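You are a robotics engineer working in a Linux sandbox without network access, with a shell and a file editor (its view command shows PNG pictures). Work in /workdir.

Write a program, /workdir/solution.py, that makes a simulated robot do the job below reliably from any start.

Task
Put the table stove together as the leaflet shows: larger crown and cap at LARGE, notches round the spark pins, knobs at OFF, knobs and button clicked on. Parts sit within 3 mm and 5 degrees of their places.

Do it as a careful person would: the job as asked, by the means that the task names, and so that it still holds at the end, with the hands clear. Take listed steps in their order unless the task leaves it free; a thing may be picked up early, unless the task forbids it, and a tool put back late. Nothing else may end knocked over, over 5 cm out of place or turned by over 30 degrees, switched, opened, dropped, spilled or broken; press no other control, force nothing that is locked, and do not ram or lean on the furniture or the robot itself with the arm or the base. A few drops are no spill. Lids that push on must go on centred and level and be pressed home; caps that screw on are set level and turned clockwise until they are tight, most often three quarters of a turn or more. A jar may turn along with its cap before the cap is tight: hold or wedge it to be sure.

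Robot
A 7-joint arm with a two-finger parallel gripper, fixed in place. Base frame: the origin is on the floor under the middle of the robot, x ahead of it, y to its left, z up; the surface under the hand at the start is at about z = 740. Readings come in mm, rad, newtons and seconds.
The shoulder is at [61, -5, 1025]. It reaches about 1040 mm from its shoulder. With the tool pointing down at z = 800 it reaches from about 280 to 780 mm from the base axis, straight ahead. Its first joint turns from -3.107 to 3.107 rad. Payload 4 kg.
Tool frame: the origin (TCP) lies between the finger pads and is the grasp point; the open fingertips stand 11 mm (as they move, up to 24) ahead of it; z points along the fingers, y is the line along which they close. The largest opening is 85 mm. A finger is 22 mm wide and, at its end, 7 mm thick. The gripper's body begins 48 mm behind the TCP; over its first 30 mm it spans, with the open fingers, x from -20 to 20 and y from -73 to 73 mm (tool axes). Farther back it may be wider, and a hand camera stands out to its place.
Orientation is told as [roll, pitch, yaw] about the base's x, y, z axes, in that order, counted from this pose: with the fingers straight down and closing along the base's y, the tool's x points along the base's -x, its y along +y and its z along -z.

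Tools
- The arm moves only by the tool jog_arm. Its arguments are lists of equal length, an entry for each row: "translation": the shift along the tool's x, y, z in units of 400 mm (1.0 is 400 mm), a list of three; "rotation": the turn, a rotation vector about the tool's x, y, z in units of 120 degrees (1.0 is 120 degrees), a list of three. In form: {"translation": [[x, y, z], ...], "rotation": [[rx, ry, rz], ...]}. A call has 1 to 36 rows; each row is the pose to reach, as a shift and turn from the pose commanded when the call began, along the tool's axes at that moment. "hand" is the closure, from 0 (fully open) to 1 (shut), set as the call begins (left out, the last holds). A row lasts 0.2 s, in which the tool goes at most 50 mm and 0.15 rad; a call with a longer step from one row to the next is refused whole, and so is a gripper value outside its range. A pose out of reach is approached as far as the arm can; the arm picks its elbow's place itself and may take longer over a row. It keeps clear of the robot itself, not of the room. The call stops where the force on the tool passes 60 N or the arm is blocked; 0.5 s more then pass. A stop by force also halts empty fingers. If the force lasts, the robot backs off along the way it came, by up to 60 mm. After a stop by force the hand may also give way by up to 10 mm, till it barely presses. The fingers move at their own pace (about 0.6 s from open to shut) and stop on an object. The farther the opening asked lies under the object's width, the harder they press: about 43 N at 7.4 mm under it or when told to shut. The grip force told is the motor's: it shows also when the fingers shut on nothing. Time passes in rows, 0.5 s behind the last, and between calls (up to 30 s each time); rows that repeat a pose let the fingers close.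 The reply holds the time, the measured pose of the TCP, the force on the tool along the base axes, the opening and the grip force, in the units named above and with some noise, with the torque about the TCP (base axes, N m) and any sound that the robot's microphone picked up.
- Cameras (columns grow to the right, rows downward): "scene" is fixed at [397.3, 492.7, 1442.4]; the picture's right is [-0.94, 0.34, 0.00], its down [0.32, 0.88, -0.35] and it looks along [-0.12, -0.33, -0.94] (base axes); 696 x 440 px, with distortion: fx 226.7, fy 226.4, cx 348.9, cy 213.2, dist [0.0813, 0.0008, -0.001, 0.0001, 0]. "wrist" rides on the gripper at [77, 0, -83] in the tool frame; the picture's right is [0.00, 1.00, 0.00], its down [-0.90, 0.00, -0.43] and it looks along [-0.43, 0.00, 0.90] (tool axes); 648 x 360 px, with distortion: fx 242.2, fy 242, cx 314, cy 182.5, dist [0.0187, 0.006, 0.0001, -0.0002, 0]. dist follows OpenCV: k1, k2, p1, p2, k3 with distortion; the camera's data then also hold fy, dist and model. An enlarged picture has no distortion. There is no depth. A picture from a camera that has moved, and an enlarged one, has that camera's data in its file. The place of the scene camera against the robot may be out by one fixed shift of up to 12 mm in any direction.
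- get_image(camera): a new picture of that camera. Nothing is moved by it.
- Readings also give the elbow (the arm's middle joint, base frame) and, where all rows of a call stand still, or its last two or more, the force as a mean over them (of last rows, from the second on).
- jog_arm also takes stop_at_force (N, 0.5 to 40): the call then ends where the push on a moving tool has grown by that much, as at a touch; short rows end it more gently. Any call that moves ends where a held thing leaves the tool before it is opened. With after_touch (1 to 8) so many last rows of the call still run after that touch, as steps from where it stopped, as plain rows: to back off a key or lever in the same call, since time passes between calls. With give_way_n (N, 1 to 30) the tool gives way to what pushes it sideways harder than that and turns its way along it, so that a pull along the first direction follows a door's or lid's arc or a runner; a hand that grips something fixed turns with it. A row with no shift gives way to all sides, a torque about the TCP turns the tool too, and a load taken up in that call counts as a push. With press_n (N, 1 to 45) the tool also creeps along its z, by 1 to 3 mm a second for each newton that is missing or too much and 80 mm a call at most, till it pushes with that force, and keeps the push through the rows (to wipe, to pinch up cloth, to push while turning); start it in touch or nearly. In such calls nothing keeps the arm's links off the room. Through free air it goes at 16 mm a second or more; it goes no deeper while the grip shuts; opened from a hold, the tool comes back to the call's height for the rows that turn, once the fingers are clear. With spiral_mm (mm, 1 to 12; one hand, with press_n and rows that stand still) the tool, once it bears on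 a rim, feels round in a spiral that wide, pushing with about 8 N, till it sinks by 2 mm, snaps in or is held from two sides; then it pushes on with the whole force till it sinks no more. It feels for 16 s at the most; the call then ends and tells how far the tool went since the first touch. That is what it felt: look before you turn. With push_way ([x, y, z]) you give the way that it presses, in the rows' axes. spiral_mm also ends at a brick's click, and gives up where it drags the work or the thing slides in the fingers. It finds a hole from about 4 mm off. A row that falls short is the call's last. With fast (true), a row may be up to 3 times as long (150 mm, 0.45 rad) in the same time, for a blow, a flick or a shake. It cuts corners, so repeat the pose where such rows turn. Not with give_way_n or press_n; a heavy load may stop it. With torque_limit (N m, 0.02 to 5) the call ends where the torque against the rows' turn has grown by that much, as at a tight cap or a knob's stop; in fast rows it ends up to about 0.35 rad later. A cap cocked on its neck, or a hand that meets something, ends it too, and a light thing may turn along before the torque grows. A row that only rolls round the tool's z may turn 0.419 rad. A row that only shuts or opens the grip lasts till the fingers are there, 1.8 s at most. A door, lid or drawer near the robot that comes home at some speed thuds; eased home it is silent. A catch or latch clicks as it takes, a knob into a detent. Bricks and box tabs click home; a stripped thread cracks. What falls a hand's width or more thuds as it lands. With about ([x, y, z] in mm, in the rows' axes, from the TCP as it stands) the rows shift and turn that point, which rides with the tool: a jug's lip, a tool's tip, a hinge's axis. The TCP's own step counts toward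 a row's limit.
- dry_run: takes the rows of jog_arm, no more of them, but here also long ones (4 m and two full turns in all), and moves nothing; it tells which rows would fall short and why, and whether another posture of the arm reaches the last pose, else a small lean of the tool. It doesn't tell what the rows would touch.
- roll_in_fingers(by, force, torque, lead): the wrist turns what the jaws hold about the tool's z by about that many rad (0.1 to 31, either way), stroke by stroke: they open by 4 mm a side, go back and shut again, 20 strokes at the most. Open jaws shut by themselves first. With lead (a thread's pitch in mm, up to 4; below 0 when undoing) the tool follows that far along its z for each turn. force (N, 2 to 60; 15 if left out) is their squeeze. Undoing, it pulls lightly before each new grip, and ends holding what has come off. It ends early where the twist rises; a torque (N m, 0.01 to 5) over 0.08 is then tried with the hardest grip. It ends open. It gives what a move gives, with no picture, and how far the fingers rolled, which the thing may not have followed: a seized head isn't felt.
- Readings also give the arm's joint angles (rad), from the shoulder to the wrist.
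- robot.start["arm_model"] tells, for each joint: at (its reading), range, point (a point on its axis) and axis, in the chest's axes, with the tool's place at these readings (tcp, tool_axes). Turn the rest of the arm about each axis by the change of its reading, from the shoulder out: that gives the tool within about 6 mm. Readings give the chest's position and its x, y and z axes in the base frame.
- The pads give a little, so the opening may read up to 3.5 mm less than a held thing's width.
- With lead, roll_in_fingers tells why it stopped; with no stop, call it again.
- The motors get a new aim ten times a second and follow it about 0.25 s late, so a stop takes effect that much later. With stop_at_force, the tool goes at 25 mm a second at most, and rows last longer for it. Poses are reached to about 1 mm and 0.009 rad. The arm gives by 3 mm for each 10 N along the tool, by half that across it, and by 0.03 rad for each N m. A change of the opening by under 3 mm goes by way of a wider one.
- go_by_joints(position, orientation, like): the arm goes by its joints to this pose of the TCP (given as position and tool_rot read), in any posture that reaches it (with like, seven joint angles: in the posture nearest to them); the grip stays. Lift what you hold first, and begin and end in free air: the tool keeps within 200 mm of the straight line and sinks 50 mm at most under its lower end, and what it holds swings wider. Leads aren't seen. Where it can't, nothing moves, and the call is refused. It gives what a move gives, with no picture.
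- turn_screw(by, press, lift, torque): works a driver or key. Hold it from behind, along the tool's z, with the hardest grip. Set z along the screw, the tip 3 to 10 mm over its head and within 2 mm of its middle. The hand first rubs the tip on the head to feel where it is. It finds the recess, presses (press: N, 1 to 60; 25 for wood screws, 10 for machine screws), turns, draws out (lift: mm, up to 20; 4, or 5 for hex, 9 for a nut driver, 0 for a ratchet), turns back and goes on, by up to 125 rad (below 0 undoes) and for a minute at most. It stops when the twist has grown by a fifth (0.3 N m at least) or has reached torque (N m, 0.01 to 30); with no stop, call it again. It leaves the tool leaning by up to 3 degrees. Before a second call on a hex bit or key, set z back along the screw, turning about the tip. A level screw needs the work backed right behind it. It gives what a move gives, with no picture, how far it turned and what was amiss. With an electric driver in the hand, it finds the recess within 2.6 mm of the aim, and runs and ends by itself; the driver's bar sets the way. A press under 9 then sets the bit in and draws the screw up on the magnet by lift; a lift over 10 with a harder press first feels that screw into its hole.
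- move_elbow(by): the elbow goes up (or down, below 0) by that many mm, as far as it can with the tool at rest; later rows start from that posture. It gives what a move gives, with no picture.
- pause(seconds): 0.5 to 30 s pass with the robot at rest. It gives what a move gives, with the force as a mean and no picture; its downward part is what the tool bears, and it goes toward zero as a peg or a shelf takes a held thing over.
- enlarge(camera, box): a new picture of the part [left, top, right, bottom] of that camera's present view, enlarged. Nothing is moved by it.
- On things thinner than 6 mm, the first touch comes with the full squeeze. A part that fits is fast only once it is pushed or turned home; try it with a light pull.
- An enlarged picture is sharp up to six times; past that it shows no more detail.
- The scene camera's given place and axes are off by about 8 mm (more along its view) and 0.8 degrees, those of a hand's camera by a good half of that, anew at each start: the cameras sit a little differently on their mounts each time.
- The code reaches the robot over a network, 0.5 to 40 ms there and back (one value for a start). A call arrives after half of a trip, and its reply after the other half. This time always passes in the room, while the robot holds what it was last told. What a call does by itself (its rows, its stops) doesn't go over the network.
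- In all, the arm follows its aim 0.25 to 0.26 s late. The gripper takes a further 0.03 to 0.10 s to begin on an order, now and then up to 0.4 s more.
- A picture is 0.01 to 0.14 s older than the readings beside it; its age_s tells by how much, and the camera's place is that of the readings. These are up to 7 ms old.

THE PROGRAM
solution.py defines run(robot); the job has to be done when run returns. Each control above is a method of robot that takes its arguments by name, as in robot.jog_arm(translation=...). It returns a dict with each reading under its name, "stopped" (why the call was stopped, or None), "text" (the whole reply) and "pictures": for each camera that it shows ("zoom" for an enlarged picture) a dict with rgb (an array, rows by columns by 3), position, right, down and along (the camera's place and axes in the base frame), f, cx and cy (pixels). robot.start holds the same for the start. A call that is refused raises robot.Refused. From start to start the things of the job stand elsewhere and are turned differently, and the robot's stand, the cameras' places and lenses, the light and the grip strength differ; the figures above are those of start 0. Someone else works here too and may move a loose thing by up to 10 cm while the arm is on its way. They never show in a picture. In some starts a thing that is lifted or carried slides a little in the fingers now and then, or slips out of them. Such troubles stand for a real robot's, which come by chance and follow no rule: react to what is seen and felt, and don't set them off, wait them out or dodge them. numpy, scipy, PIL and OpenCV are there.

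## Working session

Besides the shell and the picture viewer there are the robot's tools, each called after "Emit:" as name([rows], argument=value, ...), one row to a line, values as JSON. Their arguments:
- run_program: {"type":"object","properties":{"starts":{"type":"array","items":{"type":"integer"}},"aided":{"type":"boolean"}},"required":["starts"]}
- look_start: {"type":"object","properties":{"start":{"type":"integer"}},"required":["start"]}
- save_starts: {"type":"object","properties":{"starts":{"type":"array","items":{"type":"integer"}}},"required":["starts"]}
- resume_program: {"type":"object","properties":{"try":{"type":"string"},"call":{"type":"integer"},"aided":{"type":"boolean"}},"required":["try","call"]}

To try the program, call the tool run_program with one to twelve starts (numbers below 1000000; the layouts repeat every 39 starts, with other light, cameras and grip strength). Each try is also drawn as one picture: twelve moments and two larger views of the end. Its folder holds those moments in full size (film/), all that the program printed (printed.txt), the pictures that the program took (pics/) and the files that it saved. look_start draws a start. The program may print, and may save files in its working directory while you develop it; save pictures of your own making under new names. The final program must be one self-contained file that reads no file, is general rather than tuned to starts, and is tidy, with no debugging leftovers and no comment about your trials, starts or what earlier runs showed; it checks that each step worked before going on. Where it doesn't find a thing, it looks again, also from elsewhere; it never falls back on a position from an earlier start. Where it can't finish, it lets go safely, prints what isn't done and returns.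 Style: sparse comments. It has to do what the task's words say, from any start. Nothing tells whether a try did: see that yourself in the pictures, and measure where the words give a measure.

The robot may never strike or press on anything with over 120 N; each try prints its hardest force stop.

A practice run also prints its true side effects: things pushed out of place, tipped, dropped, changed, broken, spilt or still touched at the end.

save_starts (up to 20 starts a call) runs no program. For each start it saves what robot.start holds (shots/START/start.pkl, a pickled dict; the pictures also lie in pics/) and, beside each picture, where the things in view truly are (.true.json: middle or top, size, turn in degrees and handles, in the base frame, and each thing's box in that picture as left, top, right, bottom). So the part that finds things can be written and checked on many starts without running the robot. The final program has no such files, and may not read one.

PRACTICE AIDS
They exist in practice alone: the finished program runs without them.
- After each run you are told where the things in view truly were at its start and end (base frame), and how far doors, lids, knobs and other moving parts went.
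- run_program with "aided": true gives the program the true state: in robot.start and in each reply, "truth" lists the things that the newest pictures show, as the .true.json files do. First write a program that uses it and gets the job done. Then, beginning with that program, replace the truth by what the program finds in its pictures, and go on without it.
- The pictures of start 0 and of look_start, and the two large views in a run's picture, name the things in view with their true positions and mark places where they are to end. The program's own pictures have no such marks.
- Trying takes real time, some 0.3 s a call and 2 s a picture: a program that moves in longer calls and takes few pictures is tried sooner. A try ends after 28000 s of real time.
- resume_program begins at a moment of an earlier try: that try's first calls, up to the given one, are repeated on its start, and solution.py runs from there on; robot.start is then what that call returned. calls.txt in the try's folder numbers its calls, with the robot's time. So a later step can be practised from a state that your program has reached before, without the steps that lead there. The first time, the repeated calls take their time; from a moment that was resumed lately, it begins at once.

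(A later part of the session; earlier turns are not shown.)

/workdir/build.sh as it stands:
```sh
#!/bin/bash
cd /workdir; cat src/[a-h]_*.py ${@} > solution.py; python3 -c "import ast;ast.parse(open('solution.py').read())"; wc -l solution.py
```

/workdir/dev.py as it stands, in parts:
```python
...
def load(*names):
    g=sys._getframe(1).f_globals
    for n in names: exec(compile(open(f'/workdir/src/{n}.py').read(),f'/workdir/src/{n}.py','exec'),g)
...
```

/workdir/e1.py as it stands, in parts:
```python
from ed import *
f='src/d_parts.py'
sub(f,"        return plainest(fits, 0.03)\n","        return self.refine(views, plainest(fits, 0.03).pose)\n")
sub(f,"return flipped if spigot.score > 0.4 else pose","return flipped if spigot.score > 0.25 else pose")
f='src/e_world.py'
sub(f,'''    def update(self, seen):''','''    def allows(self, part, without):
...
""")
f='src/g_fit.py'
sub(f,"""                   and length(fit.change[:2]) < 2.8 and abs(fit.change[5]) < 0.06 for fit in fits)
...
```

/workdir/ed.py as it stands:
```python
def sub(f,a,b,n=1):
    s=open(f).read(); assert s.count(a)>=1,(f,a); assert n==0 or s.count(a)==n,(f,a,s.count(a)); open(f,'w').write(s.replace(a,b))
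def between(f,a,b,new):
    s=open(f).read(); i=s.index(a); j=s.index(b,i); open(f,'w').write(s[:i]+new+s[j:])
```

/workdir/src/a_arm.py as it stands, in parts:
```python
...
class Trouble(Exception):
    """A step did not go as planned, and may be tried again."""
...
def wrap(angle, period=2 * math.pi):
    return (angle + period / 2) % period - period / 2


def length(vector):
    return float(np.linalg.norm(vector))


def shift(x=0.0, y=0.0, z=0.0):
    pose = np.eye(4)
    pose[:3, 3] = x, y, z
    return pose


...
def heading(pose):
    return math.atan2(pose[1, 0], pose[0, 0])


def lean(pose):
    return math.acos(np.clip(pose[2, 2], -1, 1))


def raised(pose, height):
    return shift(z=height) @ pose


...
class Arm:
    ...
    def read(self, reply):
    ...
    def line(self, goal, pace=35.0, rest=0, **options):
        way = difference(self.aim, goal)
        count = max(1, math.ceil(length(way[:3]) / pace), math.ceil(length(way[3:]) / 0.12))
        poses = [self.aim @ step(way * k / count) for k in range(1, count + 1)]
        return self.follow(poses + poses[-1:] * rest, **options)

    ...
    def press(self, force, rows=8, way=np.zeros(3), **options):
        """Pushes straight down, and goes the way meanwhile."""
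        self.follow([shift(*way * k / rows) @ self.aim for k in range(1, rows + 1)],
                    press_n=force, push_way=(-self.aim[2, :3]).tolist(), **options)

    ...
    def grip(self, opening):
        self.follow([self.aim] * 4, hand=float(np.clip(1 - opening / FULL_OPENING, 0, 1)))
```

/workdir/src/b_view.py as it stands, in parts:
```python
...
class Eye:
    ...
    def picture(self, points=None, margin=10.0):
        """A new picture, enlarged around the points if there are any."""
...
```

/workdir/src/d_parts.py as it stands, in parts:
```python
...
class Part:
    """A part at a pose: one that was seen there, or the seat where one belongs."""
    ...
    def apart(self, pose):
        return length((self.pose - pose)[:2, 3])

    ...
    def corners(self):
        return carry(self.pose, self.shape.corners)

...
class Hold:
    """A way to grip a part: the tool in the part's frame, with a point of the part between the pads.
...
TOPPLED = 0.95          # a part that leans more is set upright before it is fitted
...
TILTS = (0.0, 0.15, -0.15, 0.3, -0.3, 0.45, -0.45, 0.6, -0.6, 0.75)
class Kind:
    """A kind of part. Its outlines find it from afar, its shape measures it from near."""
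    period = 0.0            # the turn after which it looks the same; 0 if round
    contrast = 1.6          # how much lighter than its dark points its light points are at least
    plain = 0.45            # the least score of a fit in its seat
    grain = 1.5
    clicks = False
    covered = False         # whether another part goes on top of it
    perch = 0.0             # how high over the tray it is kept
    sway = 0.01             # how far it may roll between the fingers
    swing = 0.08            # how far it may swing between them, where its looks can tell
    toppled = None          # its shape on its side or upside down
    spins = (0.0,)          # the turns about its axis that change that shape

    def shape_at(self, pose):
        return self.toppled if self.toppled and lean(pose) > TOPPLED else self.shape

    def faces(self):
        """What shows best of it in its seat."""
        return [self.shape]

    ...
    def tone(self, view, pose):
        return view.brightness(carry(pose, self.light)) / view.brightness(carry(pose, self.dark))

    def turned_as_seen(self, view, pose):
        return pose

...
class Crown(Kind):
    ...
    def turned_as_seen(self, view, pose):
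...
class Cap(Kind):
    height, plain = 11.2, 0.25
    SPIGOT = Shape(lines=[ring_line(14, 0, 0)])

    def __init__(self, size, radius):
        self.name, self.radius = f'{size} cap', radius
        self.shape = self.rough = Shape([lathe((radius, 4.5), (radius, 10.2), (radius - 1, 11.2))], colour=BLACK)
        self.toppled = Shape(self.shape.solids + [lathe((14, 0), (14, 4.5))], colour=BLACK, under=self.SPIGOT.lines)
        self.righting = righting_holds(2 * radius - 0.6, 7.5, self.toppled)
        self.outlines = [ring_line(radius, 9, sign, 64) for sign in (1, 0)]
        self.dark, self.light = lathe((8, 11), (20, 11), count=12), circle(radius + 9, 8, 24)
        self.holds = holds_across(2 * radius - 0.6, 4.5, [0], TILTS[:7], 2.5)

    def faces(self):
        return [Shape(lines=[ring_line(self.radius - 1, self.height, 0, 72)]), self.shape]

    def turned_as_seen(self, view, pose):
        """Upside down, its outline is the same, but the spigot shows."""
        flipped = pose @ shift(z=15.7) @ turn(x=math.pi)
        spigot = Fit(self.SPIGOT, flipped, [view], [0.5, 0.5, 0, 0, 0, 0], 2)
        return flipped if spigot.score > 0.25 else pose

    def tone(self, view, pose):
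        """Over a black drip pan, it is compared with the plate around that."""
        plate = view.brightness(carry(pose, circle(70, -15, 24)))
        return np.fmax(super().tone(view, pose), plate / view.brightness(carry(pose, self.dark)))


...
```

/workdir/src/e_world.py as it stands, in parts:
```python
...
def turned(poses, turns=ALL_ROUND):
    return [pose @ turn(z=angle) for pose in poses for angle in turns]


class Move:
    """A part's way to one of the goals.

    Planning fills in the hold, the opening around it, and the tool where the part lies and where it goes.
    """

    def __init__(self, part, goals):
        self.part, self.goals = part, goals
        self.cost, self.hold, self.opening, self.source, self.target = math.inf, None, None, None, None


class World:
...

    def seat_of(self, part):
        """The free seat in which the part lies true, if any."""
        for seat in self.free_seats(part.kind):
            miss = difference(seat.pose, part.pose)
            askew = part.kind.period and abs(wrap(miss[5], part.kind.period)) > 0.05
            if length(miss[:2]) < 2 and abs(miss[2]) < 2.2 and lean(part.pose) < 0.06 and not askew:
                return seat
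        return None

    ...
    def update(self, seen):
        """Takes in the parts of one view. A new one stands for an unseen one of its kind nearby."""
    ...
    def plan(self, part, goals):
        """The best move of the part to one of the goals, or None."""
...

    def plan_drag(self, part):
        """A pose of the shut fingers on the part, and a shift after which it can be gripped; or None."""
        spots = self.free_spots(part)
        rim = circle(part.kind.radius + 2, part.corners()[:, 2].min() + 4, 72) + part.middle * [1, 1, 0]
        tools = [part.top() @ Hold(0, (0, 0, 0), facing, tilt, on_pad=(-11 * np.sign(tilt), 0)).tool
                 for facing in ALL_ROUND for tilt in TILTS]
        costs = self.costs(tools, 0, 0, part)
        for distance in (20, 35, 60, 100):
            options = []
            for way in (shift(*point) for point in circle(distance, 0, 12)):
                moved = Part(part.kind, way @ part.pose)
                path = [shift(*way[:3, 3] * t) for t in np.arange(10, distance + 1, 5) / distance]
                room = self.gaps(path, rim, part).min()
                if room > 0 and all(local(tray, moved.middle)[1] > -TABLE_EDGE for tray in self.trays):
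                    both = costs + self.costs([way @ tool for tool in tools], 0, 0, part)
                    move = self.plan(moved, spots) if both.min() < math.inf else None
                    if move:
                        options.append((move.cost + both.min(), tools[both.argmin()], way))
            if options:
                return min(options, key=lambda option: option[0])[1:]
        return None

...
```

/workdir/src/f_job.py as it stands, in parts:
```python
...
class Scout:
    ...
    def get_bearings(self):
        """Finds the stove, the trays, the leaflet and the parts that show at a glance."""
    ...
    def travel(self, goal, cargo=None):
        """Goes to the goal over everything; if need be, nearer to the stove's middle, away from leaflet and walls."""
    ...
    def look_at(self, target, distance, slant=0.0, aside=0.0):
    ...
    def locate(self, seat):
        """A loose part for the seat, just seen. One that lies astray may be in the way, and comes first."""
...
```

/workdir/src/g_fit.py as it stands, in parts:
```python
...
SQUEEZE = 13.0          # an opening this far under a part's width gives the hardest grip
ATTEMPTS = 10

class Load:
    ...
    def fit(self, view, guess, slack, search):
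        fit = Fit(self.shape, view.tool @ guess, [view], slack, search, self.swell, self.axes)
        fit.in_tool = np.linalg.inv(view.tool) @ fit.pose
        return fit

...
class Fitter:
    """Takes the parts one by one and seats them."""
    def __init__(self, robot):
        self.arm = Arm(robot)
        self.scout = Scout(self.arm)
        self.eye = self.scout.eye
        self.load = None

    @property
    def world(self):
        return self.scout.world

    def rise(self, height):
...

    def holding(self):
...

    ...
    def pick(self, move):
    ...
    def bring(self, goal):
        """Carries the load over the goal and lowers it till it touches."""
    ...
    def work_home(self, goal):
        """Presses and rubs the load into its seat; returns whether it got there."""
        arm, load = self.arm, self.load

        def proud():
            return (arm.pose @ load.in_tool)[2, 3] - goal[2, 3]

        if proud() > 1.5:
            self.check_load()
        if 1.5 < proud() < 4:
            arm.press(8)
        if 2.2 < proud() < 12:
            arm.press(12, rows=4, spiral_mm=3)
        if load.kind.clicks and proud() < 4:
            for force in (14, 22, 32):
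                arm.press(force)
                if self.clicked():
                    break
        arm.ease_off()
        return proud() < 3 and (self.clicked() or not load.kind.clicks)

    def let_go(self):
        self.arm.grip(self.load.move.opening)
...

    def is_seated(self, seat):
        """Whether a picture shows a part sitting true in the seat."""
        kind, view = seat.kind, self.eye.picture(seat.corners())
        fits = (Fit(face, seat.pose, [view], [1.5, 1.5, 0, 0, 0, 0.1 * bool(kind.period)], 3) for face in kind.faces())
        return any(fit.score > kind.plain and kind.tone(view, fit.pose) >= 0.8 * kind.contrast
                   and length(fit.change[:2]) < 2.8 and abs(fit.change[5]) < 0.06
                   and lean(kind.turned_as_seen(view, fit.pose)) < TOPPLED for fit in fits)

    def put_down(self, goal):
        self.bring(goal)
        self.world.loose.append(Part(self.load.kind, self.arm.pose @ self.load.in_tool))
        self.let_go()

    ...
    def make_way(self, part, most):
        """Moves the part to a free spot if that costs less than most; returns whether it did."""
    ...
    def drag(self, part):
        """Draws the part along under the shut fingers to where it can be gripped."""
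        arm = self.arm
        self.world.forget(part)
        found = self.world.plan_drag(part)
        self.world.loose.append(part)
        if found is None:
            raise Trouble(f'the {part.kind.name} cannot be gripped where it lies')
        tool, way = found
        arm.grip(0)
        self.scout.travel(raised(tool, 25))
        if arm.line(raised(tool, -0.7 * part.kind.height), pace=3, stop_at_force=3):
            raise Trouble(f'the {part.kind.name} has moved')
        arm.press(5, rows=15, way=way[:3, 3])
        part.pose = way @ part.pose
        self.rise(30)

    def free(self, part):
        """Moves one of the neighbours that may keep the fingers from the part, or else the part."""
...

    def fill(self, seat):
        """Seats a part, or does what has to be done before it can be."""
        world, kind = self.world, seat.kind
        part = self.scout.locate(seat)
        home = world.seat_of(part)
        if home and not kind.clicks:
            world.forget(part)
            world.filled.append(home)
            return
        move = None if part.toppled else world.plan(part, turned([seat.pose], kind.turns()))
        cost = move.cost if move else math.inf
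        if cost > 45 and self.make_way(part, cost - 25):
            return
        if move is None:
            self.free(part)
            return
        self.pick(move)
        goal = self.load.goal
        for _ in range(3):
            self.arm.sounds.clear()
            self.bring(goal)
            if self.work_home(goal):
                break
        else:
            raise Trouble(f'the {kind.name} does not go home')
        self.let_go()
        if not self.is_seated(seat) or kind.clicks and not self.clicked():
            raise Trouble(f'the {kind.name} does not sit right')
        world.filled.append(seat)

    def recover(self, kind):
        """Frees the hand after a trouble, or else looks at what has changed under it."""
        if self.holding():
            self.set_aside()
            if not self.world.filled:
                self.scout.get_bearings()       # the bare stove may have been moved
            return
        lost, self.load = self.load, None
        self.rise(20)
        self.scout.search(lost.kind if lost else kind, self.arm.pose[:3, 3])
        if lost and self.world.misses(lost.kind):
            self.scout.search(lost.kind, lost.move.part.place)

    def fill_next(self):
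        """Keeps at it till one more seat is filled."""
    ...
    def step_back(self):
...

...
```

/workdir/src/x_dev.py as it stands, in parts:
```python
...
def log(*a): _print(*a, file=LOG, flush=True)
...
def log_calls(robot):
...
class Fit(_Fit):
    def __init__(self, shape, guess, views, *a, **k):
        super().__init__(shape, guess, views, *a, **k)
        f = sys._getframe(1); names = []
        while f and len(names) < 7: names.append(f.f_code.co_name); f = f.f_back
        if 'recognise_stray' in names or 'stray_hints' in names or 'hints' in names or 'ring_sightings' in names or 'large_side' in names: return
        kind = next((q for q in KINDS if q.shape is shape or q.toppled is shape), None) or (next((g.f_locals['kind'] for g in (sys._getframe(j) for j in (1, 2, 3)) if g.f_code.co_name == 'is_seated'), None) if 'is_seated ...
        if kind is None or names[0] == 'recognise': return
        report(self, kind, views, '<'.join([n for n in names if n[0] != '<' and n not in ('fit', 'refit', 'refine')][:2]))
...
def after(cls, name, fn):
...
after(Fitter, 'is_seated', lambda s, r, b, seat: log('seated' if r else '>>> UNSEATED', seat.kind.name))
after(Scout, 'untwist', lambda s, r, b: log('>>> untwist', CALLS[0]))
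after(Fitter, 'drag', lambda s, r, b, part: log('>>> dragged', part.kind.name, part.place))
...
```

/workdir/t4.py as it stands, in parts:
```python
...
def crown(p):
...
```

```bash
cd /workdir; python3 - <<'E'
from ed import *
sub('src/d_parts.py','''    covered = False         # whether another part goes on top of it
''','''    covered = False         # whether another part goes on top of it
    felt = False            # whether its height in the seat has to be felt, as a picture does not tell it
''')
sub('src/d_parts.py','''    height, plain = 11.2, 0.25
''','''    height, plain, felt = 11.2, 0.25, True
''')
f='src/e_world.py'
sub(f,'''class Move:''','''def touches(part):
    """Poses of the shut fingers on the middle of the part's top."""
    top = part.top()
    return [top @ Hold(0, (0, 0, 0), facing, tilt, on_pad=(-11 * np.sign(tilt), 0)).tool
            for facing in ALL_ROUND for tilt in TILTS]


class Move:''')
sub(f,'''        tools = [part.top() @ Hold(0, (0, 0, 0), facing, tilt, on_pad=(-11 * np.sign(tilt), 0)).tool
                 for facing in ALL_ROUND for tilt in TILTS]
''','''        tools = touches(part)
''')
sub(f,'''    def plan_drag(self, part):''','''    def plan_touch(self, part):
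        tools = touches(part)
        costs = self.costs([raised(tool, 5) for tool in tools], 0, 0, None)
        if costs.min() == math.inf:
            raise Trouble(f'the fingers cannot get at the {part.kind.name}')
        return tools[costs.argmin()]

    def plan_drag(self, part):''')
f='src/g_fit.py'
between(f,'    def is_seated(self, seat):','    def put_down','''    def touch(self, tool, depth):
        """Lowers the shut fingers to the pose and that much farther; returns whether they met something."""
        self.arm.grip(0)
        self.scout.travel(raised(tool, 25))
        return not self.arm.line(raised(tool, -depth), pace=3, stop_at_force=3)

    def looks_seated(self, seat):
        kind, view = seat.kind, self.eye.picture(seat.corners())
        slack = [1.5, 1.5, *((0, 0, 0) if kind.felt else (3, 0.04, 0.04)), 0.1 * bool(kind.period)]
        fits = (Fit(face, seat.pose, [view], slack, 3) for face in kind.faces())
        return any(fit.score > kind.plain and kind.tone(view, fit.pose) >= 0.8 * kind.contrast
                   and length(fit.change[:2]) < 2.8 and fit.change[2] < 2.5 and abs(fit.change[5]) < 0.06
                   and lean(kind.turned_as_seen(view, fit.pose)) < TOPPLED for fit in fits)

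    def feels_seated(self, seat):
        """Whether the part's top is at the right height. One that rides on the seat's rim is rubbed home."""
        if not seat.kind.felt:
            return True
        arm, tool = self.arm, self.world.plan_touch(seat)
        self.touch(tool, 2)
        arm.press(4, rows=4)
        if 1.5 < arm.pose[2, 3] - tool[2, 3] < 6:
            arm.press(8, rows=4, spiral_mm=4)
            arm.press(4, rows=4)
        proud = arm.pose[2, 3] - tool[2, 3]
        self.rise(30)
        return abs(proud) < 1.5

    def is_seated(self, seat):
        return self.looks_seated(seat) and self.feels_seated(seat)

''')
sub(f,'''        arm.grip(0)
        self.scout.travel(raised(tool, 25))
        if arm.line(raised(tool, -0.7 * part.kind.height), pace=3, stop_at_force=3):
            raise Trouble(f'the {part.kind.name} has moved')
        arm.press(5, rows=15, way=way[:3, 3])
''','''        if not self.touch(tool, 0.7 * part.kind.height):
            raise Trouble(f'the {part.kind.name} has moved')
        self.arm.press(5, rows=15, way=way[:3, 3])
''')
sub(f,'''can be gripped."""
        arm = self.arm
''','''can be gripped."""
''')
sub(f,'if home and not kind.clicks:','if home and not kind.clicks and self.feels_seated(home):')
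s=open('src/x_dev.py').read().replace("g.f_code.co_name == 'is_seated'","g.f_code.co_name == 'looks_seated'").replace("if 'is_seated' in names else","if 'looks_seated' in names else")
s=s.replace("after(Scout, 'untwist'","after(World, 'plan_touch', lambda s, r, b, part: log('touch at', r[:3, 3], r[:3, 2]))\nafter(Fitter, 'feels_seated', lambda s, r, b, seat: seat.kind.felt and log('felt' if r else '>>> FELT WRONG', seat.kind.name))\nafter(Scout, 'untwist'")
open('src/x_dev.py','w').write(s)
E
cat > src/x_cock.py <<'E'

def run(robot):
    log_calls(robot)
    f = Fitter(robot); f.scout.get_bearings(); w = f.world
    rng = np.random.default_rng(int(abs(w.stove[0, 3] * 1000)))
    while len(w.filled) < 6: f.fill_next()
    def cap_truth(seat):
        f.scout.look_at(seat.place, 230); f.eye.picture(seat.corners())
        t = min((t for t in TRUTH if 'cap' in t['name']), key=lambda t: length(seat.place - t['centre']))
        c = min((t for t in TRUTH if 'crown' in t['name']), key=lambda t: length(seat.place - t['centre']))
        return (np.array(t['centre']) - c['centre']).tolist(), t['tilt'], 'crown yaw', round(math.degrees(wrap(math.radians(c['yaw']) - heading(w.stove) + math.pi / 2)))
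    for seat in w.seats[4:6]:
        for k in range(4):
            try:
                w.filled.remove(seat); part = Part(seat.kind, seat.pose.copy()); w.loose.append(part)
                a, r = rng.uniform(0, 6.28), rng.uniform(2.3, 3.8)
                f.pick(w.plan(part, turned([shift(r * math.cos(a), r * math.sin(a)) @ seat.pose])))
                f.bring(f.load.goal); f.let_go()
                looks = f.looks_seated(seat); t0 = cap_truth(seat)
                felt = f.feels_seated(seat)
                log('>>> COCK', seat.kind.name, round(r, 1), 'looks', looks, t0, 'felt', felt, cap_truth(seat))
                if felt: w.filled.append(seat)
                else: f.fill_next()
            except Trouble as e:
                log('>>> harness trouble', e); w.loose = [p for p in w.loose if p.kind is not seat.kind]
                f.recover(seat.kind); f.fill_next()
E
./build.sh src/x_dev.py src/x_cock.py
```

```text
1984 solution.py
```

Emit:
run_program(starts=[151,149], aided=true)

```text
start 151: the program ran to its end; ended at 583 s after 360 calls; force stops 0; side effects: none; picture: runs/037_start151/film.png
truly, at the start (base frame, mm): table stove middle [460.0, -20.0, 780.0], turned -90.0 degrees; drip pan middle [353.0, 466.0, 751.0], turned 150.0 degrees; large notched crown middle [693.0, 243.0, 750.0], turned 32.0 degrees; large flame cap middle [586.0, 258.0, 750.0], turned 121.0 degrees; square pan support middle [541.0, 427.0, 767.0], turned -90.0 degrees; knob bezel middle [405.0, 270.0, 753.0], turned -90.0 degrees; drip pan middle [371.0, -487.0, 751.0], turned -91.0 degrees; small notched crown middle [591.0, -289.0, 754.0], turned -31.0 degrees; small flame cap middle [506.0, -317.0, 750.0], turned -91.0 degrees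; square pan support middle [546.0, -558.0, 766.0], turned 17.0 degrees; knob bezel middle [418.0, -308.0, 753.0], turned -91.0 degrees; pointer knob middle [420.0, 330.0, 756.0], turned 2.0 degrees; pointer knob middle [270.0, -320.0, 752.0], turned 141.0 degrees; spark button middle [273.0, -479.0, 747.0], turned -6.0 degrees
truly, at the end (base frame, mm): table stove middle [460.0, -20.0, 780.0], turned -90.0 degrees; drip pan middle [481.0, 91.0, 802.0], turned 63.0 degrees; large notched crown middle [480.0, 91.0, 813.0], turned -169.0 degrees; large flame cap middle [479.0, 92.0, 825.0], turned 18.0 degrees; square pan support middle [541.0, 427.0, 767.0], turned -90.0 degrees; knob bezel middle [405.0, 270.0, 753.0], turned -90.0 degrees; drip pan middle [481.0, -130.0, 802.0], turned -40.0 degrees; small notched crown middle [479.0, -130.0, 813.0], turned -171.0 degrees; small flame cap middle [479.0, -131.0, 825.0], turned 129.0 degrees; square pan support middle [546.0, -558.0, 766.0], turned 17.0 degrees; knob bezel middle [418.0, -308.0, 753.0], turned -91.0 degrees; pointer knob middle [420.0, 330.0, 756.0], turned 2.0 degrees; pointer knob middle [270.0, -320.0, 752.0], turned 141.0 degrees; spark button middle [273.0, -479.0, 747.0], turned -6.0 degrees; stove leaflet middle [738.0, -30.0, 873.0], turned -90.0 degrees; small burner tray middle [476.0, -414.0, 745.0], turned -91.0 degrees

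start 149: the program ran to its end; ended at 581 s after 367 calls; force stops 0; side effects: none; picture: runs/037_start149/film.png
truly, at the start (base frame, mm): table stove middle [560.0, 130.0, 780.0], turned -90.0 degrees; drip pan middle [476.0, 583.0, 751.0], turned -92.0 degrees; large notched crown middle [672.0, 429.0, 754.0], turned 86.0 degrees; large flame cap middle [593.0, 427.0, 750.0], turned -90.0 degrees; square pan support middle [641.0, 577.0, 767.0], turned -90.0 degrees; knob bezel middle [505.0, 420.0, 753.0], turned -90.0 degrees; drip pan middle [461.0, -340.0, 751.0], turned -90.0 degrees; small notched crown middle [782.0, -209.0, 750.0], turned -4.0 degrees; small flame cap middle [593.0, -167.0, 750.0], turned -90.0 degrees; square pan support middle [630.0, -359.0, 766.0], turned -91.0 degrees; knob bezel middle [505.0, -160.0, 753.0], turned -90.0 degrees; pointer knob middle [373.0, 263.0, 752.0], turned -42.0 degrees; pointer knob middle [420.0, -135.0, 756.0], turned 80.0 degrees; spark button middle [450.0, -206.0, 751.0], turned -3.0 degrees
truly, at the end (base frame, mm): table stove middle [560.0, 130.0, 780.0], turned -90.0 degrees; drip pan middle [580.0, 239.0, 802.0], turned -114.0 degrees; large notched crown middle [579.0, 240.0, 813.0], turned -171.0 degrees; large flame cap middle [579.0, 239.0, 825.0], turned -95.0 degrees; square pan support middle [641.0, 577.0, 767.0], turned -90.0 degrees; knob bezel middle [505.0, 420.0, 753.0], turned -90.0 degrees; drip pan middle [580.0, 19.0, 802.0], turned -50.0 degrees; small notched crown middle [579.0, 20.0, 813.0], turned -173.0 degrees; small flame cap middle [579.0, 20.0, 825.0], turned 28.0 degrees; square pan support middle [630.0, -359.0, 766.0], turned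 -91.0 degrees; knob bezel middle [505.0, -160.0, 753.0], turned -90.0 degrees; pointer knob middle [373.0, 263.0, 752.0], turned -42.0 degrees; pointer knob middle [420.0, -135.0, 756.0], turned 80.0 degrees; spark button middle [450.0, -206.0, 751.0], turned -3.0 degrees; small burner tray middle [565.0, -265.0, 745.0], turned -90.0 degrees; stove leaflet middle [899.0, 126.0, 873.0], turned -81.0 degrees
```

```bash
cd /workdir; for s in 151 149; do echo == $s; grep -E ">>>" runs/037_start$s/log.txt | cut -c1-200; grep -E "touch at|'press_n'" runs/037_start$s/log.txt | awk '/touch at/{z=$0; sub(/touch at \[ */,"",z); split(z,a,/[ \]]+/); printf "\nref z %s:", a[3]} /press_n/{s=$0; sub(/.*\} \[ */,"",s); split(s,b,/[ \]]+/); printf " %s%s", ($0~/spiral_mm/?"S":""), b[3]}'; echo; done
```

```text
== 151
>>> COCK large cap 3.5 looks True ([3.0, -1.0, 15.0], 5, 'crown yaw', 0) felt True ([-1.0, 0.0, 12.0], 0, 'crown yaw', 9)
>>> COCK large cap 3.7 looks True ([-1.0, 2.0, 15.0], 5, 'crown yaw', 9) felt True ([0.0, 1.0, 12.0], 0, 'crown yaw', 10)
>>> COCK large cap 3.6 looks True ([0.0, -2.0, 15.0], 5, 'crown yaw', 10) felt True ([0.0, 0.0, 12.0], 0, 'crown yaw', 10)
>>> COCK large cap 3.2 looks True ([-1.0, 1.0, 12.0], 0, 'crown yaw', 11) felt True ([-1.0, 1.0, 12.0], 0, 'crown yaw', 11)
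>>> COCK small cap 2.9 looks True ([2.0, -3.0, 15.0], 6, 'crown yaw', -1) felt True ([-1.0, -1.0, 12.0], 0, 'crown yaw', 9)
>>> COCK small cap 2.9 looks True ([2.0, 3.0, 15.0], 6, 'crown yaw', 10) felt True ([-1.0, 1.0, 12.0], 0, 'crown yaw', 9)
>>> COCK small cap 3.1 looks False ([3.0, 2.0, 15.0], 6, 'crown yaw', 7) felt True ([-1.0, -1.0, 12.0], 0, 'crown yaw', 10)
>>> COCK small cap 3.4 looks True ([0.0, -1.0, 12.0], 0, 'crown yaw', 9) felt True ([0.0, -1.0, 12.0], 0, 'crown yaw', 9)

ref z 854.76: 854.8
ref z 854.76: 854.7
ref z 854.76: 858.2 S854.7 854.8
ref z 854.76: 857.5 S854.6 854.9
ref z 854.76: 854.6
ref z 854.76: 854.6
ref z 854.76: 857.9 S854.9 854.8
ref z 854.76: 857.3 S854.7 854.7
ref z 854.76: 858. S854.7 854.9
ref z 854.76: 854.8
== 149
>>> COCK large cap 2.6 looks True ([-1.0, 1.0, 15.0], 5, 'crown yaw', 2) felt True ([1.0, -1.0, 12.0], 0, 'crown yaw', 11)
>>> COCK large cap 2.4 looks True ([-1.0, -3.0, 15.0], 5, 'crown yaw', 10) felt True ([0.0, -1.0, 12.0], 0, 'crown yaw', 10)
>>> COCK large cap 3.3 looks True ([1.0, 4.0, 15.0], 5, 'crown yaw', 8) felt True ([1.0, 0.0, 12.0], 0, 'crown yaw', 11)
>>> COCK large cap 2.6 looks True ([0.0, -1.0, 12.0], 0, 'crown yaw', 9) felt True ([0.0, -1.0, 12.0], 0, 'crown yaw', 9)
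>>> COCK small cap 3.3 looks True ([3.0, 0.0, 15.0], 6, 'crown yaw', 0) felt True ([-1.0, -1.0, 12.0], 0, 'crown yaw', 9)
>>> COCK small cap 3.2 looks True ([-1.0, -2.0, 15.0], 6, 'crown yaw', 8) felt True ([-1.0, 0.0, 12.0], 0, 'crown yaw', 9)
>>> COCK small cap 2.6 looks True ([-1.0, 1.0, 12.0], 0, 'crown yaw', 9) felt True ([-1.0, 1.0, 12.0], 0, 'crown yaw', 9)
>>> COCK small cap 2.5 looks True ([0.0, 0.0, 12.0], 0, 'crown yaw', 7) felt True ([0.0, 0.0, 12.0], 0, 'crown yaw', 7)

ref z 855.09: 854.7
ref z 855.09: 854.7
ref z 855.09: 857.7 S854.6 854.7
ref z 855.09: 858. S854.9 854.9
ref z 855.09: 857.8 S854.7 854.8
ref z 855.09: 854.8
ref z 855.09: 858.1 S854.6 855.
ref z 855.09: 857.7 S854.7 854.6
ref z 855.09: 854.8
ref z 855.09: 854.8
```

```bash
cd /workdir; python3 - <<'E'
from ed import *
f='src/g_fit.py'
between(f,'    def feels_seated(self, seat):','    def is_seated','''    def feels_seated(self, seat):
        """Whether the part's top is at the right height, for a kind that has to be felt."""
        if not seat.kind.felt:
            return True
        tool = self.world.plan_touch(seat)
        self.touch(tool, 2)
        self.arm.press(4, rows=4)
        proud = self.arm.pose[2, 3] - tool[2, 3]
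        self.rise(30)
        return abs(proud) < 1.5

''')
sub(f,'''        if 2.2 < proud() < 12:
            arm.press(12, rows=4, spiral_mm=3)
''','''        if 2.2 < proud() < 12 and not isinstance(load.kind, Cap):     # rubbing a cap would turn its crown
            arm.press(12, rows=4, spiral_mm=3)
''')
sub(f,'''        self.load = None

    @property
    def world(self):''','''        self.load = None
        self.shaken = set()     # filled seats near which something has gone wrong

    @property
    def world(self):''')
sub(f,'''    def fill(self, seat):
        """Seats a part, or does what has to be done before it can be."""
        world, kind = self.world, seat.kind
        part = self.scout.locate(seat)
''','''    def reopen(self, crown, cap):
        """Has a crown that may have been turned seen to anew, once the cap is off it."""
        if cap.apart(crown.pose) > 1.5 * cap.kind.radius:
            self.shaken.remove(crown)
            self.world.filled.remove(crown)
            self.world.loose.append(Part(crown.kind, crown.pose))
        elif not self.make_way(cap, math.inf):
            self.free(cap)

    def fill(self, seat):
        """Seats a part, or does what has to be done before it can be."""
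        world, kind = self.world, seat.kind
        part = self.scout.locate(seat)
        if world.crown_under(seat) in self.shaken:
            self.reopen(world.crown_under(seat), part)
            return
''')
sub(f,'''what has changed under it."""
        if self.holding():''','''what has changed under it."""
        self.shaken.update(seat for seat in self.world.filled if seat.apart(self.arm.pose) < 150)
        if self.holding():''')
sub(f,'ATTEMPTS = 10','ATTEMPTS = 16')
sub('src/e_world.py','''    def seat_of(self, part):''','''    def crown_under(self, seat):
        """The seated crown that a cap in this seat hides, if it is a cap's seat."""
        crowns = [other for other in self.filled if isinstance(other.kind, Crown) and other.apart(seat.pose) < 1]
        return crowns[0] if crowns and isinstance(seat.kind, Cap) else None

    def seat_of(self, part):''')
sub('src/x_dev.py',"after(Scout, 'untwist'","after(Fitter, 'reopen', lambda s, r, b, crown, cap: log('>>> reopen', crown.kind.name, crown not in s.shaken))\nafter(Scout, 'untwist'")
E
cat > src/x_cock.py <<'E'

# first placement of each cap: off-centre, and with the crown turned by a rub in every other case
_bring, _home, SEEN = Fitter.bring, Fitter.work_home, set()
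RNG = np.random.default_rng(5)
def work_home(self, goal):
    kind = self.load.kind
    if isinstance(kind, Cap) and kind not in SEEN:
        SEEN.add(kind); arm = self.arm
        a, r = RNG.uniform(0, 6.28), RNG.uniform(3, 3.6)
        if (kind.radius > 28) == (int(self.world.stove[0, 3] / 5) % 2 == 0):
            arm.press(8, rows=4, spiral_mm=4); log('>>> HARNESS rubbed', kind.name)
        self.rise(10)
        _bring(self, shift(r * math.cos(a), r * math.sin(a)) @ goal); log('>>> HARNESS cocked', kind.name)
        return True
    return _home(self, goal)
Fitter.work_home = work_home
def run(robot):
    log_calls(robot)
    f = Fitter(robot); f.scout.get_bearings()
    while len(f.world.filled) < 6: f.fill_next()
    f.step_back()
E
./build.sh src/x_dev.py src/x_cock.py; sed -n '/def fill_next/,/def assemble/p' src/g_fit.py
```

```text
1996 solution.py
    def fill_next(self):
        """Keeps at it till one more seat is filled."""
        done, troubled = len(self.world.filled), False
        kind = self.world.free_seats()[0].kind
        for _ in range(ATTEMPTS):
            try:
                if troubled:
                    self.recover(kind)
                troubled = False
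                self.fill(self.world.free_seats()[0])
            except Trouble as trouble:
                print(f'Trying again: {trouble}.')
                troubled = True
            if len(self.world.filled) > done:
                return
        raise Stuck(f'the {kind.name} could not be seated')

    def assemble(self):
```

Emit:
run_program(starts=[151,149,144,150], aided=true)

```text
start 151: the program ran to its end; ended at 451 s after 290 calls; force stops 0; side effects: none; picture: runs/038_start151/film.png
truly, at the start (base frame, mm): table stove middle [460.0, -20.0, 780.0], turned -90.0 degrees; drip pan middle [353.0, 466.0, 751.0], turned 150.0 degrees; large notched crown middle [693.0, 243.0, 750.0], turned 32.0 degrees; large flame cap middle [586.0, 258.0, 750.0], turned 121.0 degrees; square pan support middle [541.0, 427.0, 767.0], turned -90.0 degrees; knob bezel middle [405.0, 270.0, 753.0], turned -90.0 degrees; drip pan middle [371.0, -487.0, 751.0], turned -91.0 degrees; small notched crown middle [591.0, -289.0, 754.0], turned -31.0 degrees; small flame cap middle [506.0, -317.0, 750.0], turned -91.0 degrees; square pan support middle [546.0, -558.0, 766.0], turned 17.0 degrees; knob bezel middle [418.0, -308.0, 753.0], turned -91.0 degrees; pointer knob middle [420.0, 330.0, 756.0], turned 2.0 degrees; pointer knob middle [270.0, -320.0, 752.0], turned 141.0 degrees; spark button middle [273.0, -479.0, 747.0], turned -6.0 degrees
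truly, at the end (base frame, mm): table stove middle [460.0, -20.0, 780.0], turned -90.0 degrees; drip pan middle [481.0, 90.0, 802.0], turned 67.0 degrees; large notched crown middle [480.0, 90.0, 813.0], turned -180.0 degrees; large flame cap middle [481.0, 90.0, 825.0], turned 111.0 degrees; square pan support middle [541.0, 427.0, 767.0], turned -90.0 degrees; knob bezel middle [405.0, 270.0, 753.0], turned -90.0 degrees; drip pan middle [481.0, -130.0, 802.0], turned -38.0 degrees; small notched crown middle [479.0, -130.0, 813.0], turned 179.0 degrees; small flame cap middle [478.0, -130.0, 825.0], turned -57.0 degrees; square pan support middle [546.0, -558.0, 766.0], turned 17.0 degrees; knob bezel middle [418.0, -308.0, 753.0], turned -91.0 degrees; pointer knob middle [420.0, 330.0, 756.0], turned 2.0 degrees; pointer knob middle [270.0, -320.0, 752.0], turned 141.0 degrees; spark button middle [273.0, -479.0, 747.0], turned -6.0 degrees; stove leaflet middle [738.0, -30.0, 873.0], turned -90.0 degrees
Trying again: the drip pan is not between the fingers.
Trying again: the large cap does not sit right.

start 149: the program crashed; ended at 2354 s after 1204 calls; force stops 0; side effects: none; picture: runs/038_start149/film.png
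truly, at the start (base frame, mm): table stove middle [560.0, 130.0, 780.0], turned -90.0 degrees; drip pan middle [476.0, 583.0, 751.0], turned -92.0 degrees; large notched crown middle [672.0, 429.0, 754.0], turned 86.0 degrees; large flame cap middle [593.0, 427.0, 750.0], turned -90.0 degrees; square pan support middle [641.0, 577.0, 767.0], turned -90.0 degrees; knob bezel middle [505.0, 420.0, 753.0], turned -90.0 degrees; drip pan middle [461.0, -340.0, 751.0], turned -90.0 degrees; small notched crown middle [782.0, -209.0, 750.0], turned -4.0 degrees; small flame cap middle [593.0, -167.0, 750.0], turned -90.0 degrees; square pan support middle [630.0, -359.0, 766.0], turned -91.0 degrees; knob bezel middle [505.0, -160.0, 753.0], turned -90.0 degrees; pointer knob middle [373.0, 263.0, 752.0], turned -42.0 degrees; pointer knob middle [420.0, -135.0, 756.0], turned 80.0 degrees; spark button middle [450.0, -206.0, 751.0], turned -3.0 degrees
truly, at the end (base frame, mm): table stove middle [560.0, 130.0, 780.0], turned -90.0 degrees; drip pan middle [580.0, 239.0, 802.0], turned -114.0 degrees; large notched crown middle [580.0, 240.0, 813.0], turned -179.0 degrees; large flame cap middle [580.0, 236.0, 828.0], turned -129.0 degrees; square pan support middle [641.0, 577.0, 767.0], turned -90.0 degrees; knob bezel middle [505.0, 420.0, 753.0], turned -90.0 degrees; drip pan middle [580.0, 19.0, 802.0], turned -51.0 degrees; small notched crown middle [580.0, 20.0, 813.0], turned 180.0 degrees; small flame cap middle [593.0, -167.0, 750.0], turned -90.0 degrees; square pan support middle [643.0, -365.0, 766.0], turned -87.0 degrees; knob bezel middle [505.0, -160.0, 753.0], turned -90.0 degrees; pointer knob middle [373.0, 263.0, 752.0], turned -42.0 degrees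; pointer knob middle [420.0, -135.0, 756.0], turned 80.0 degrees; spark button middle [450.0, -206.0, 751.0], turned -3.0 degrees; striped cloth middle [852.0, -445.0, 763.0]; small burner tray middle [565.0, -265.0, 745.0], turned -90.0 degrees
Trying again: the large cap does not sit right.
Trying again: the large crown is not between the fingers.
Trying again: the large crown is not between the fingers.
Trying again: the large crown cannot be gripped where it lies.
Trying again: the large crown cannot be gripped where it lies.
Trying again: the large crown cannot be gripped where it lies.
Trying again: the large crown is not between the fingers.
Trying again: the large crown cannot be gripped where it lies.
Trying again: the large crown cannot be gripped where it lies.
Trying again: the large crown cannot be gripped where it lies.
Trying again: the large crown cannot be gripped where it lies.
Trying again: the large crown cannot be gripped where it lies.
Trying again: the large crown is not between the fingers.
Trying again: the large crown is not between the fingers.
Trying again: the large crown is not between the fingers.
Traceback (most recent call last):
  File "solution.py", line 1995, in run
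    while len(f.world.filled) < 6: f.fill_next()
                                   ~~~~~~~~~~~^^
  File "solution.py", line 1863, in fill_next
    raise Stuck(f'the {kind.name} could not be seated')
<run_path>.Stuck: the large cap could not be seated

start 144: the program ran to its end; ended at 506 s after 334 calls; force stops 0; side effects: none; picture: runs/038_start144/film.png
truly, at the start (base frame, mm): table stove middle [397.0, 438.0, 780.0], turned -45.0 degrees; drip pan middle [-21.0, 667.0, 751.0], turned -98.0 degrees; large notched crown middle [285.0, 734.0, 754.0], turned 95.0 degrees; large flame cap middle [188.0, 651.0, 750.0], turned -45.0 degrees; square pan support middle [116.0, 791.0, 767.0], turned -45.0 degrees; knob bezel middle [131.0, 583.0, 753.0], turned -45.0 degrees; drip pan middle [637.0, 15.0, 751.0], turned -45.0 degrees; small notched crown middle [651.0, 298.0, 754.0], turned -70.0 degrees; small flame cap middle [608.0, 231.0, 750.0], turned -45.0 degrees; square pan support middle [748.0, 158.0, 767.0], turned -45.0 degrees; knob bezel middle [541.0, 173.0, 753.0], turned -45.0 degrees; pointer knob middle [93.0, 448.0, 752.0], turned -93.0 degrees; pointer knob middle [331.0, 209.0, 752.0], turned -146.0 degrees; spark button middle [458.0, 52.0, 747.0], turned -146.0 degrees
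truly, at the end (base frame, mm): table stove middle [397.0, 438.0, 780.0], turned -45.0 degrees; drip pan middle [332.0, 530.0, 802.0], turned -94.0 degrees; large notched crown middle [332.0, 530.0, 813.0], turned -135.0 degrees; large flame cap middle [332.0, 530.0, 825.0], turned -115.0 degrees; square pan support middle [116.0, 791.0, 767.0], turned -45.0 degrees; knob bezel middle [131.0, 583.0, 753.0], turned -45.0 degrees; drip pan middle [488.0, 374.0, 802.0], turned 20.0 degrees; small notched crown middle [488.0, 375.0, 813.0], turned -135.0 degrees; small flame cap middle [488.0, 376.0, 825.0], turned 33.0 degrees; square pan support middle [748.0, 158.0, 767.0], turned -45.0 degrees; knob bezel middle [541.0, 173.0, 753.0], turned -45.0 degrees; pointer knob middle [93.0, 448.0, 752.0], turned -93.0 degrees; pointer knob middle [331.0, 209.0, 752.0], turned -146.0 degrees; spark button middle [458.0, 52.0, 747.0], turned -146.0 degrees; stove leaflet middle [579.0, 644.0, 873.0], turned -44.0 degrees
Trying again: the large cap does not sit right.
Trying again: the small cap does not sit right.

start 150: the program ran to its end; ended at 597 s after 375 calls; force stops 0; side effects: none; picture: runs/038_start150/film.png
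truly, at the start (base frame, mm): table stove middle [339.0, 382.0, 780.0], turned -45.0 degrees; drip pan middle [-19.0, 607.0, 751.0], turned -90.0 degrees; large notched crown middle [237.0, 705.0, 754.0], turned -139.0 degrees; large flame cap middle [153.0, 613.0, 750.0], turned -48.0 degrees; square pan support middle [88.0, 757.0, 767.0], turned -48.0 degrees; knob bezel middle [92.0, 549.0, 753.0], turned -48.0 degrees; drip pan middle [602.0, -21.0, 751.0], turned -45.0 degrees; small notched crown middle [688.0, 325.0, 750.0], turned 165.0 degrees; small flame cap middle [588.0, 193.0, 750.0], turned 24.0 degrees; square pan support middle [713.0, 123.0, 767.0], turned -45.0 degrees; knob bezel middle [506.0, 138.0, 753.0], turned -45.0 degrees; pointer knob middle [74.0, 388.0, 752.0], turned 179.0 degrees; pointer knob middle [447.0, 115.0, 756.0], turned 103.0 degrees; spark button middle [499.0, 64.0, 751.0], turned 133.0 degrees; small burner tray middle [622.0, 106.0, 745.0], turned -45.0 degrees
truly, at the end (base frame, mm): table stove middle [339.0, 382.0, 780.0], turned -45.0 degrees; drip pan middle [275.0, 473.0, 802.0], turned -86.0 degrees; large notched crown middle [276.0, 473.0, 813.0], turned -132.0 degrees; large flame cap middle [277.0, 474.0, 825.0], turned -136.0 degrees; square pan support middle [88.0, 757.0, 767.0], turned -48.0 degrees; knob bezel middle [92.0, 549.0, 753.0], turned -48.0 degrees; drip pan middle [432.0, 319.0, 802.0], turned 90.0 degrees; small notched crown middle [432.0, 318.0, 813.0], turned -135.0 degrees; small flame cap middle [432.0, 317.0, 825.0], turned -30.0 degrees; square pan support middle [713.0, 122.0, 767.0], turned -45.0 degrees; knob bezel middle [602.0, 179.0, 746.0], turned -152.0 degrees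; pointer knob middle [74.0, 388.0, 752.0], turned 179.0 degrees; pointer knob middle [447.0, 113.0, 756.0], turned 104.0 degrees; spark button middle [499.0, 63.0, 751.0], turned 134.0 degrees; stove leaflet middle [544.0, 583.0, 873.0], turned -42.0 degrees
Trying again: the large cap does not sit right.
Trying again: the small cap does not sit right.
Trying again: the arm was stopped on its way: stopped in row 9: the held thing left the tool; the commanded pose is now the measured one.
```

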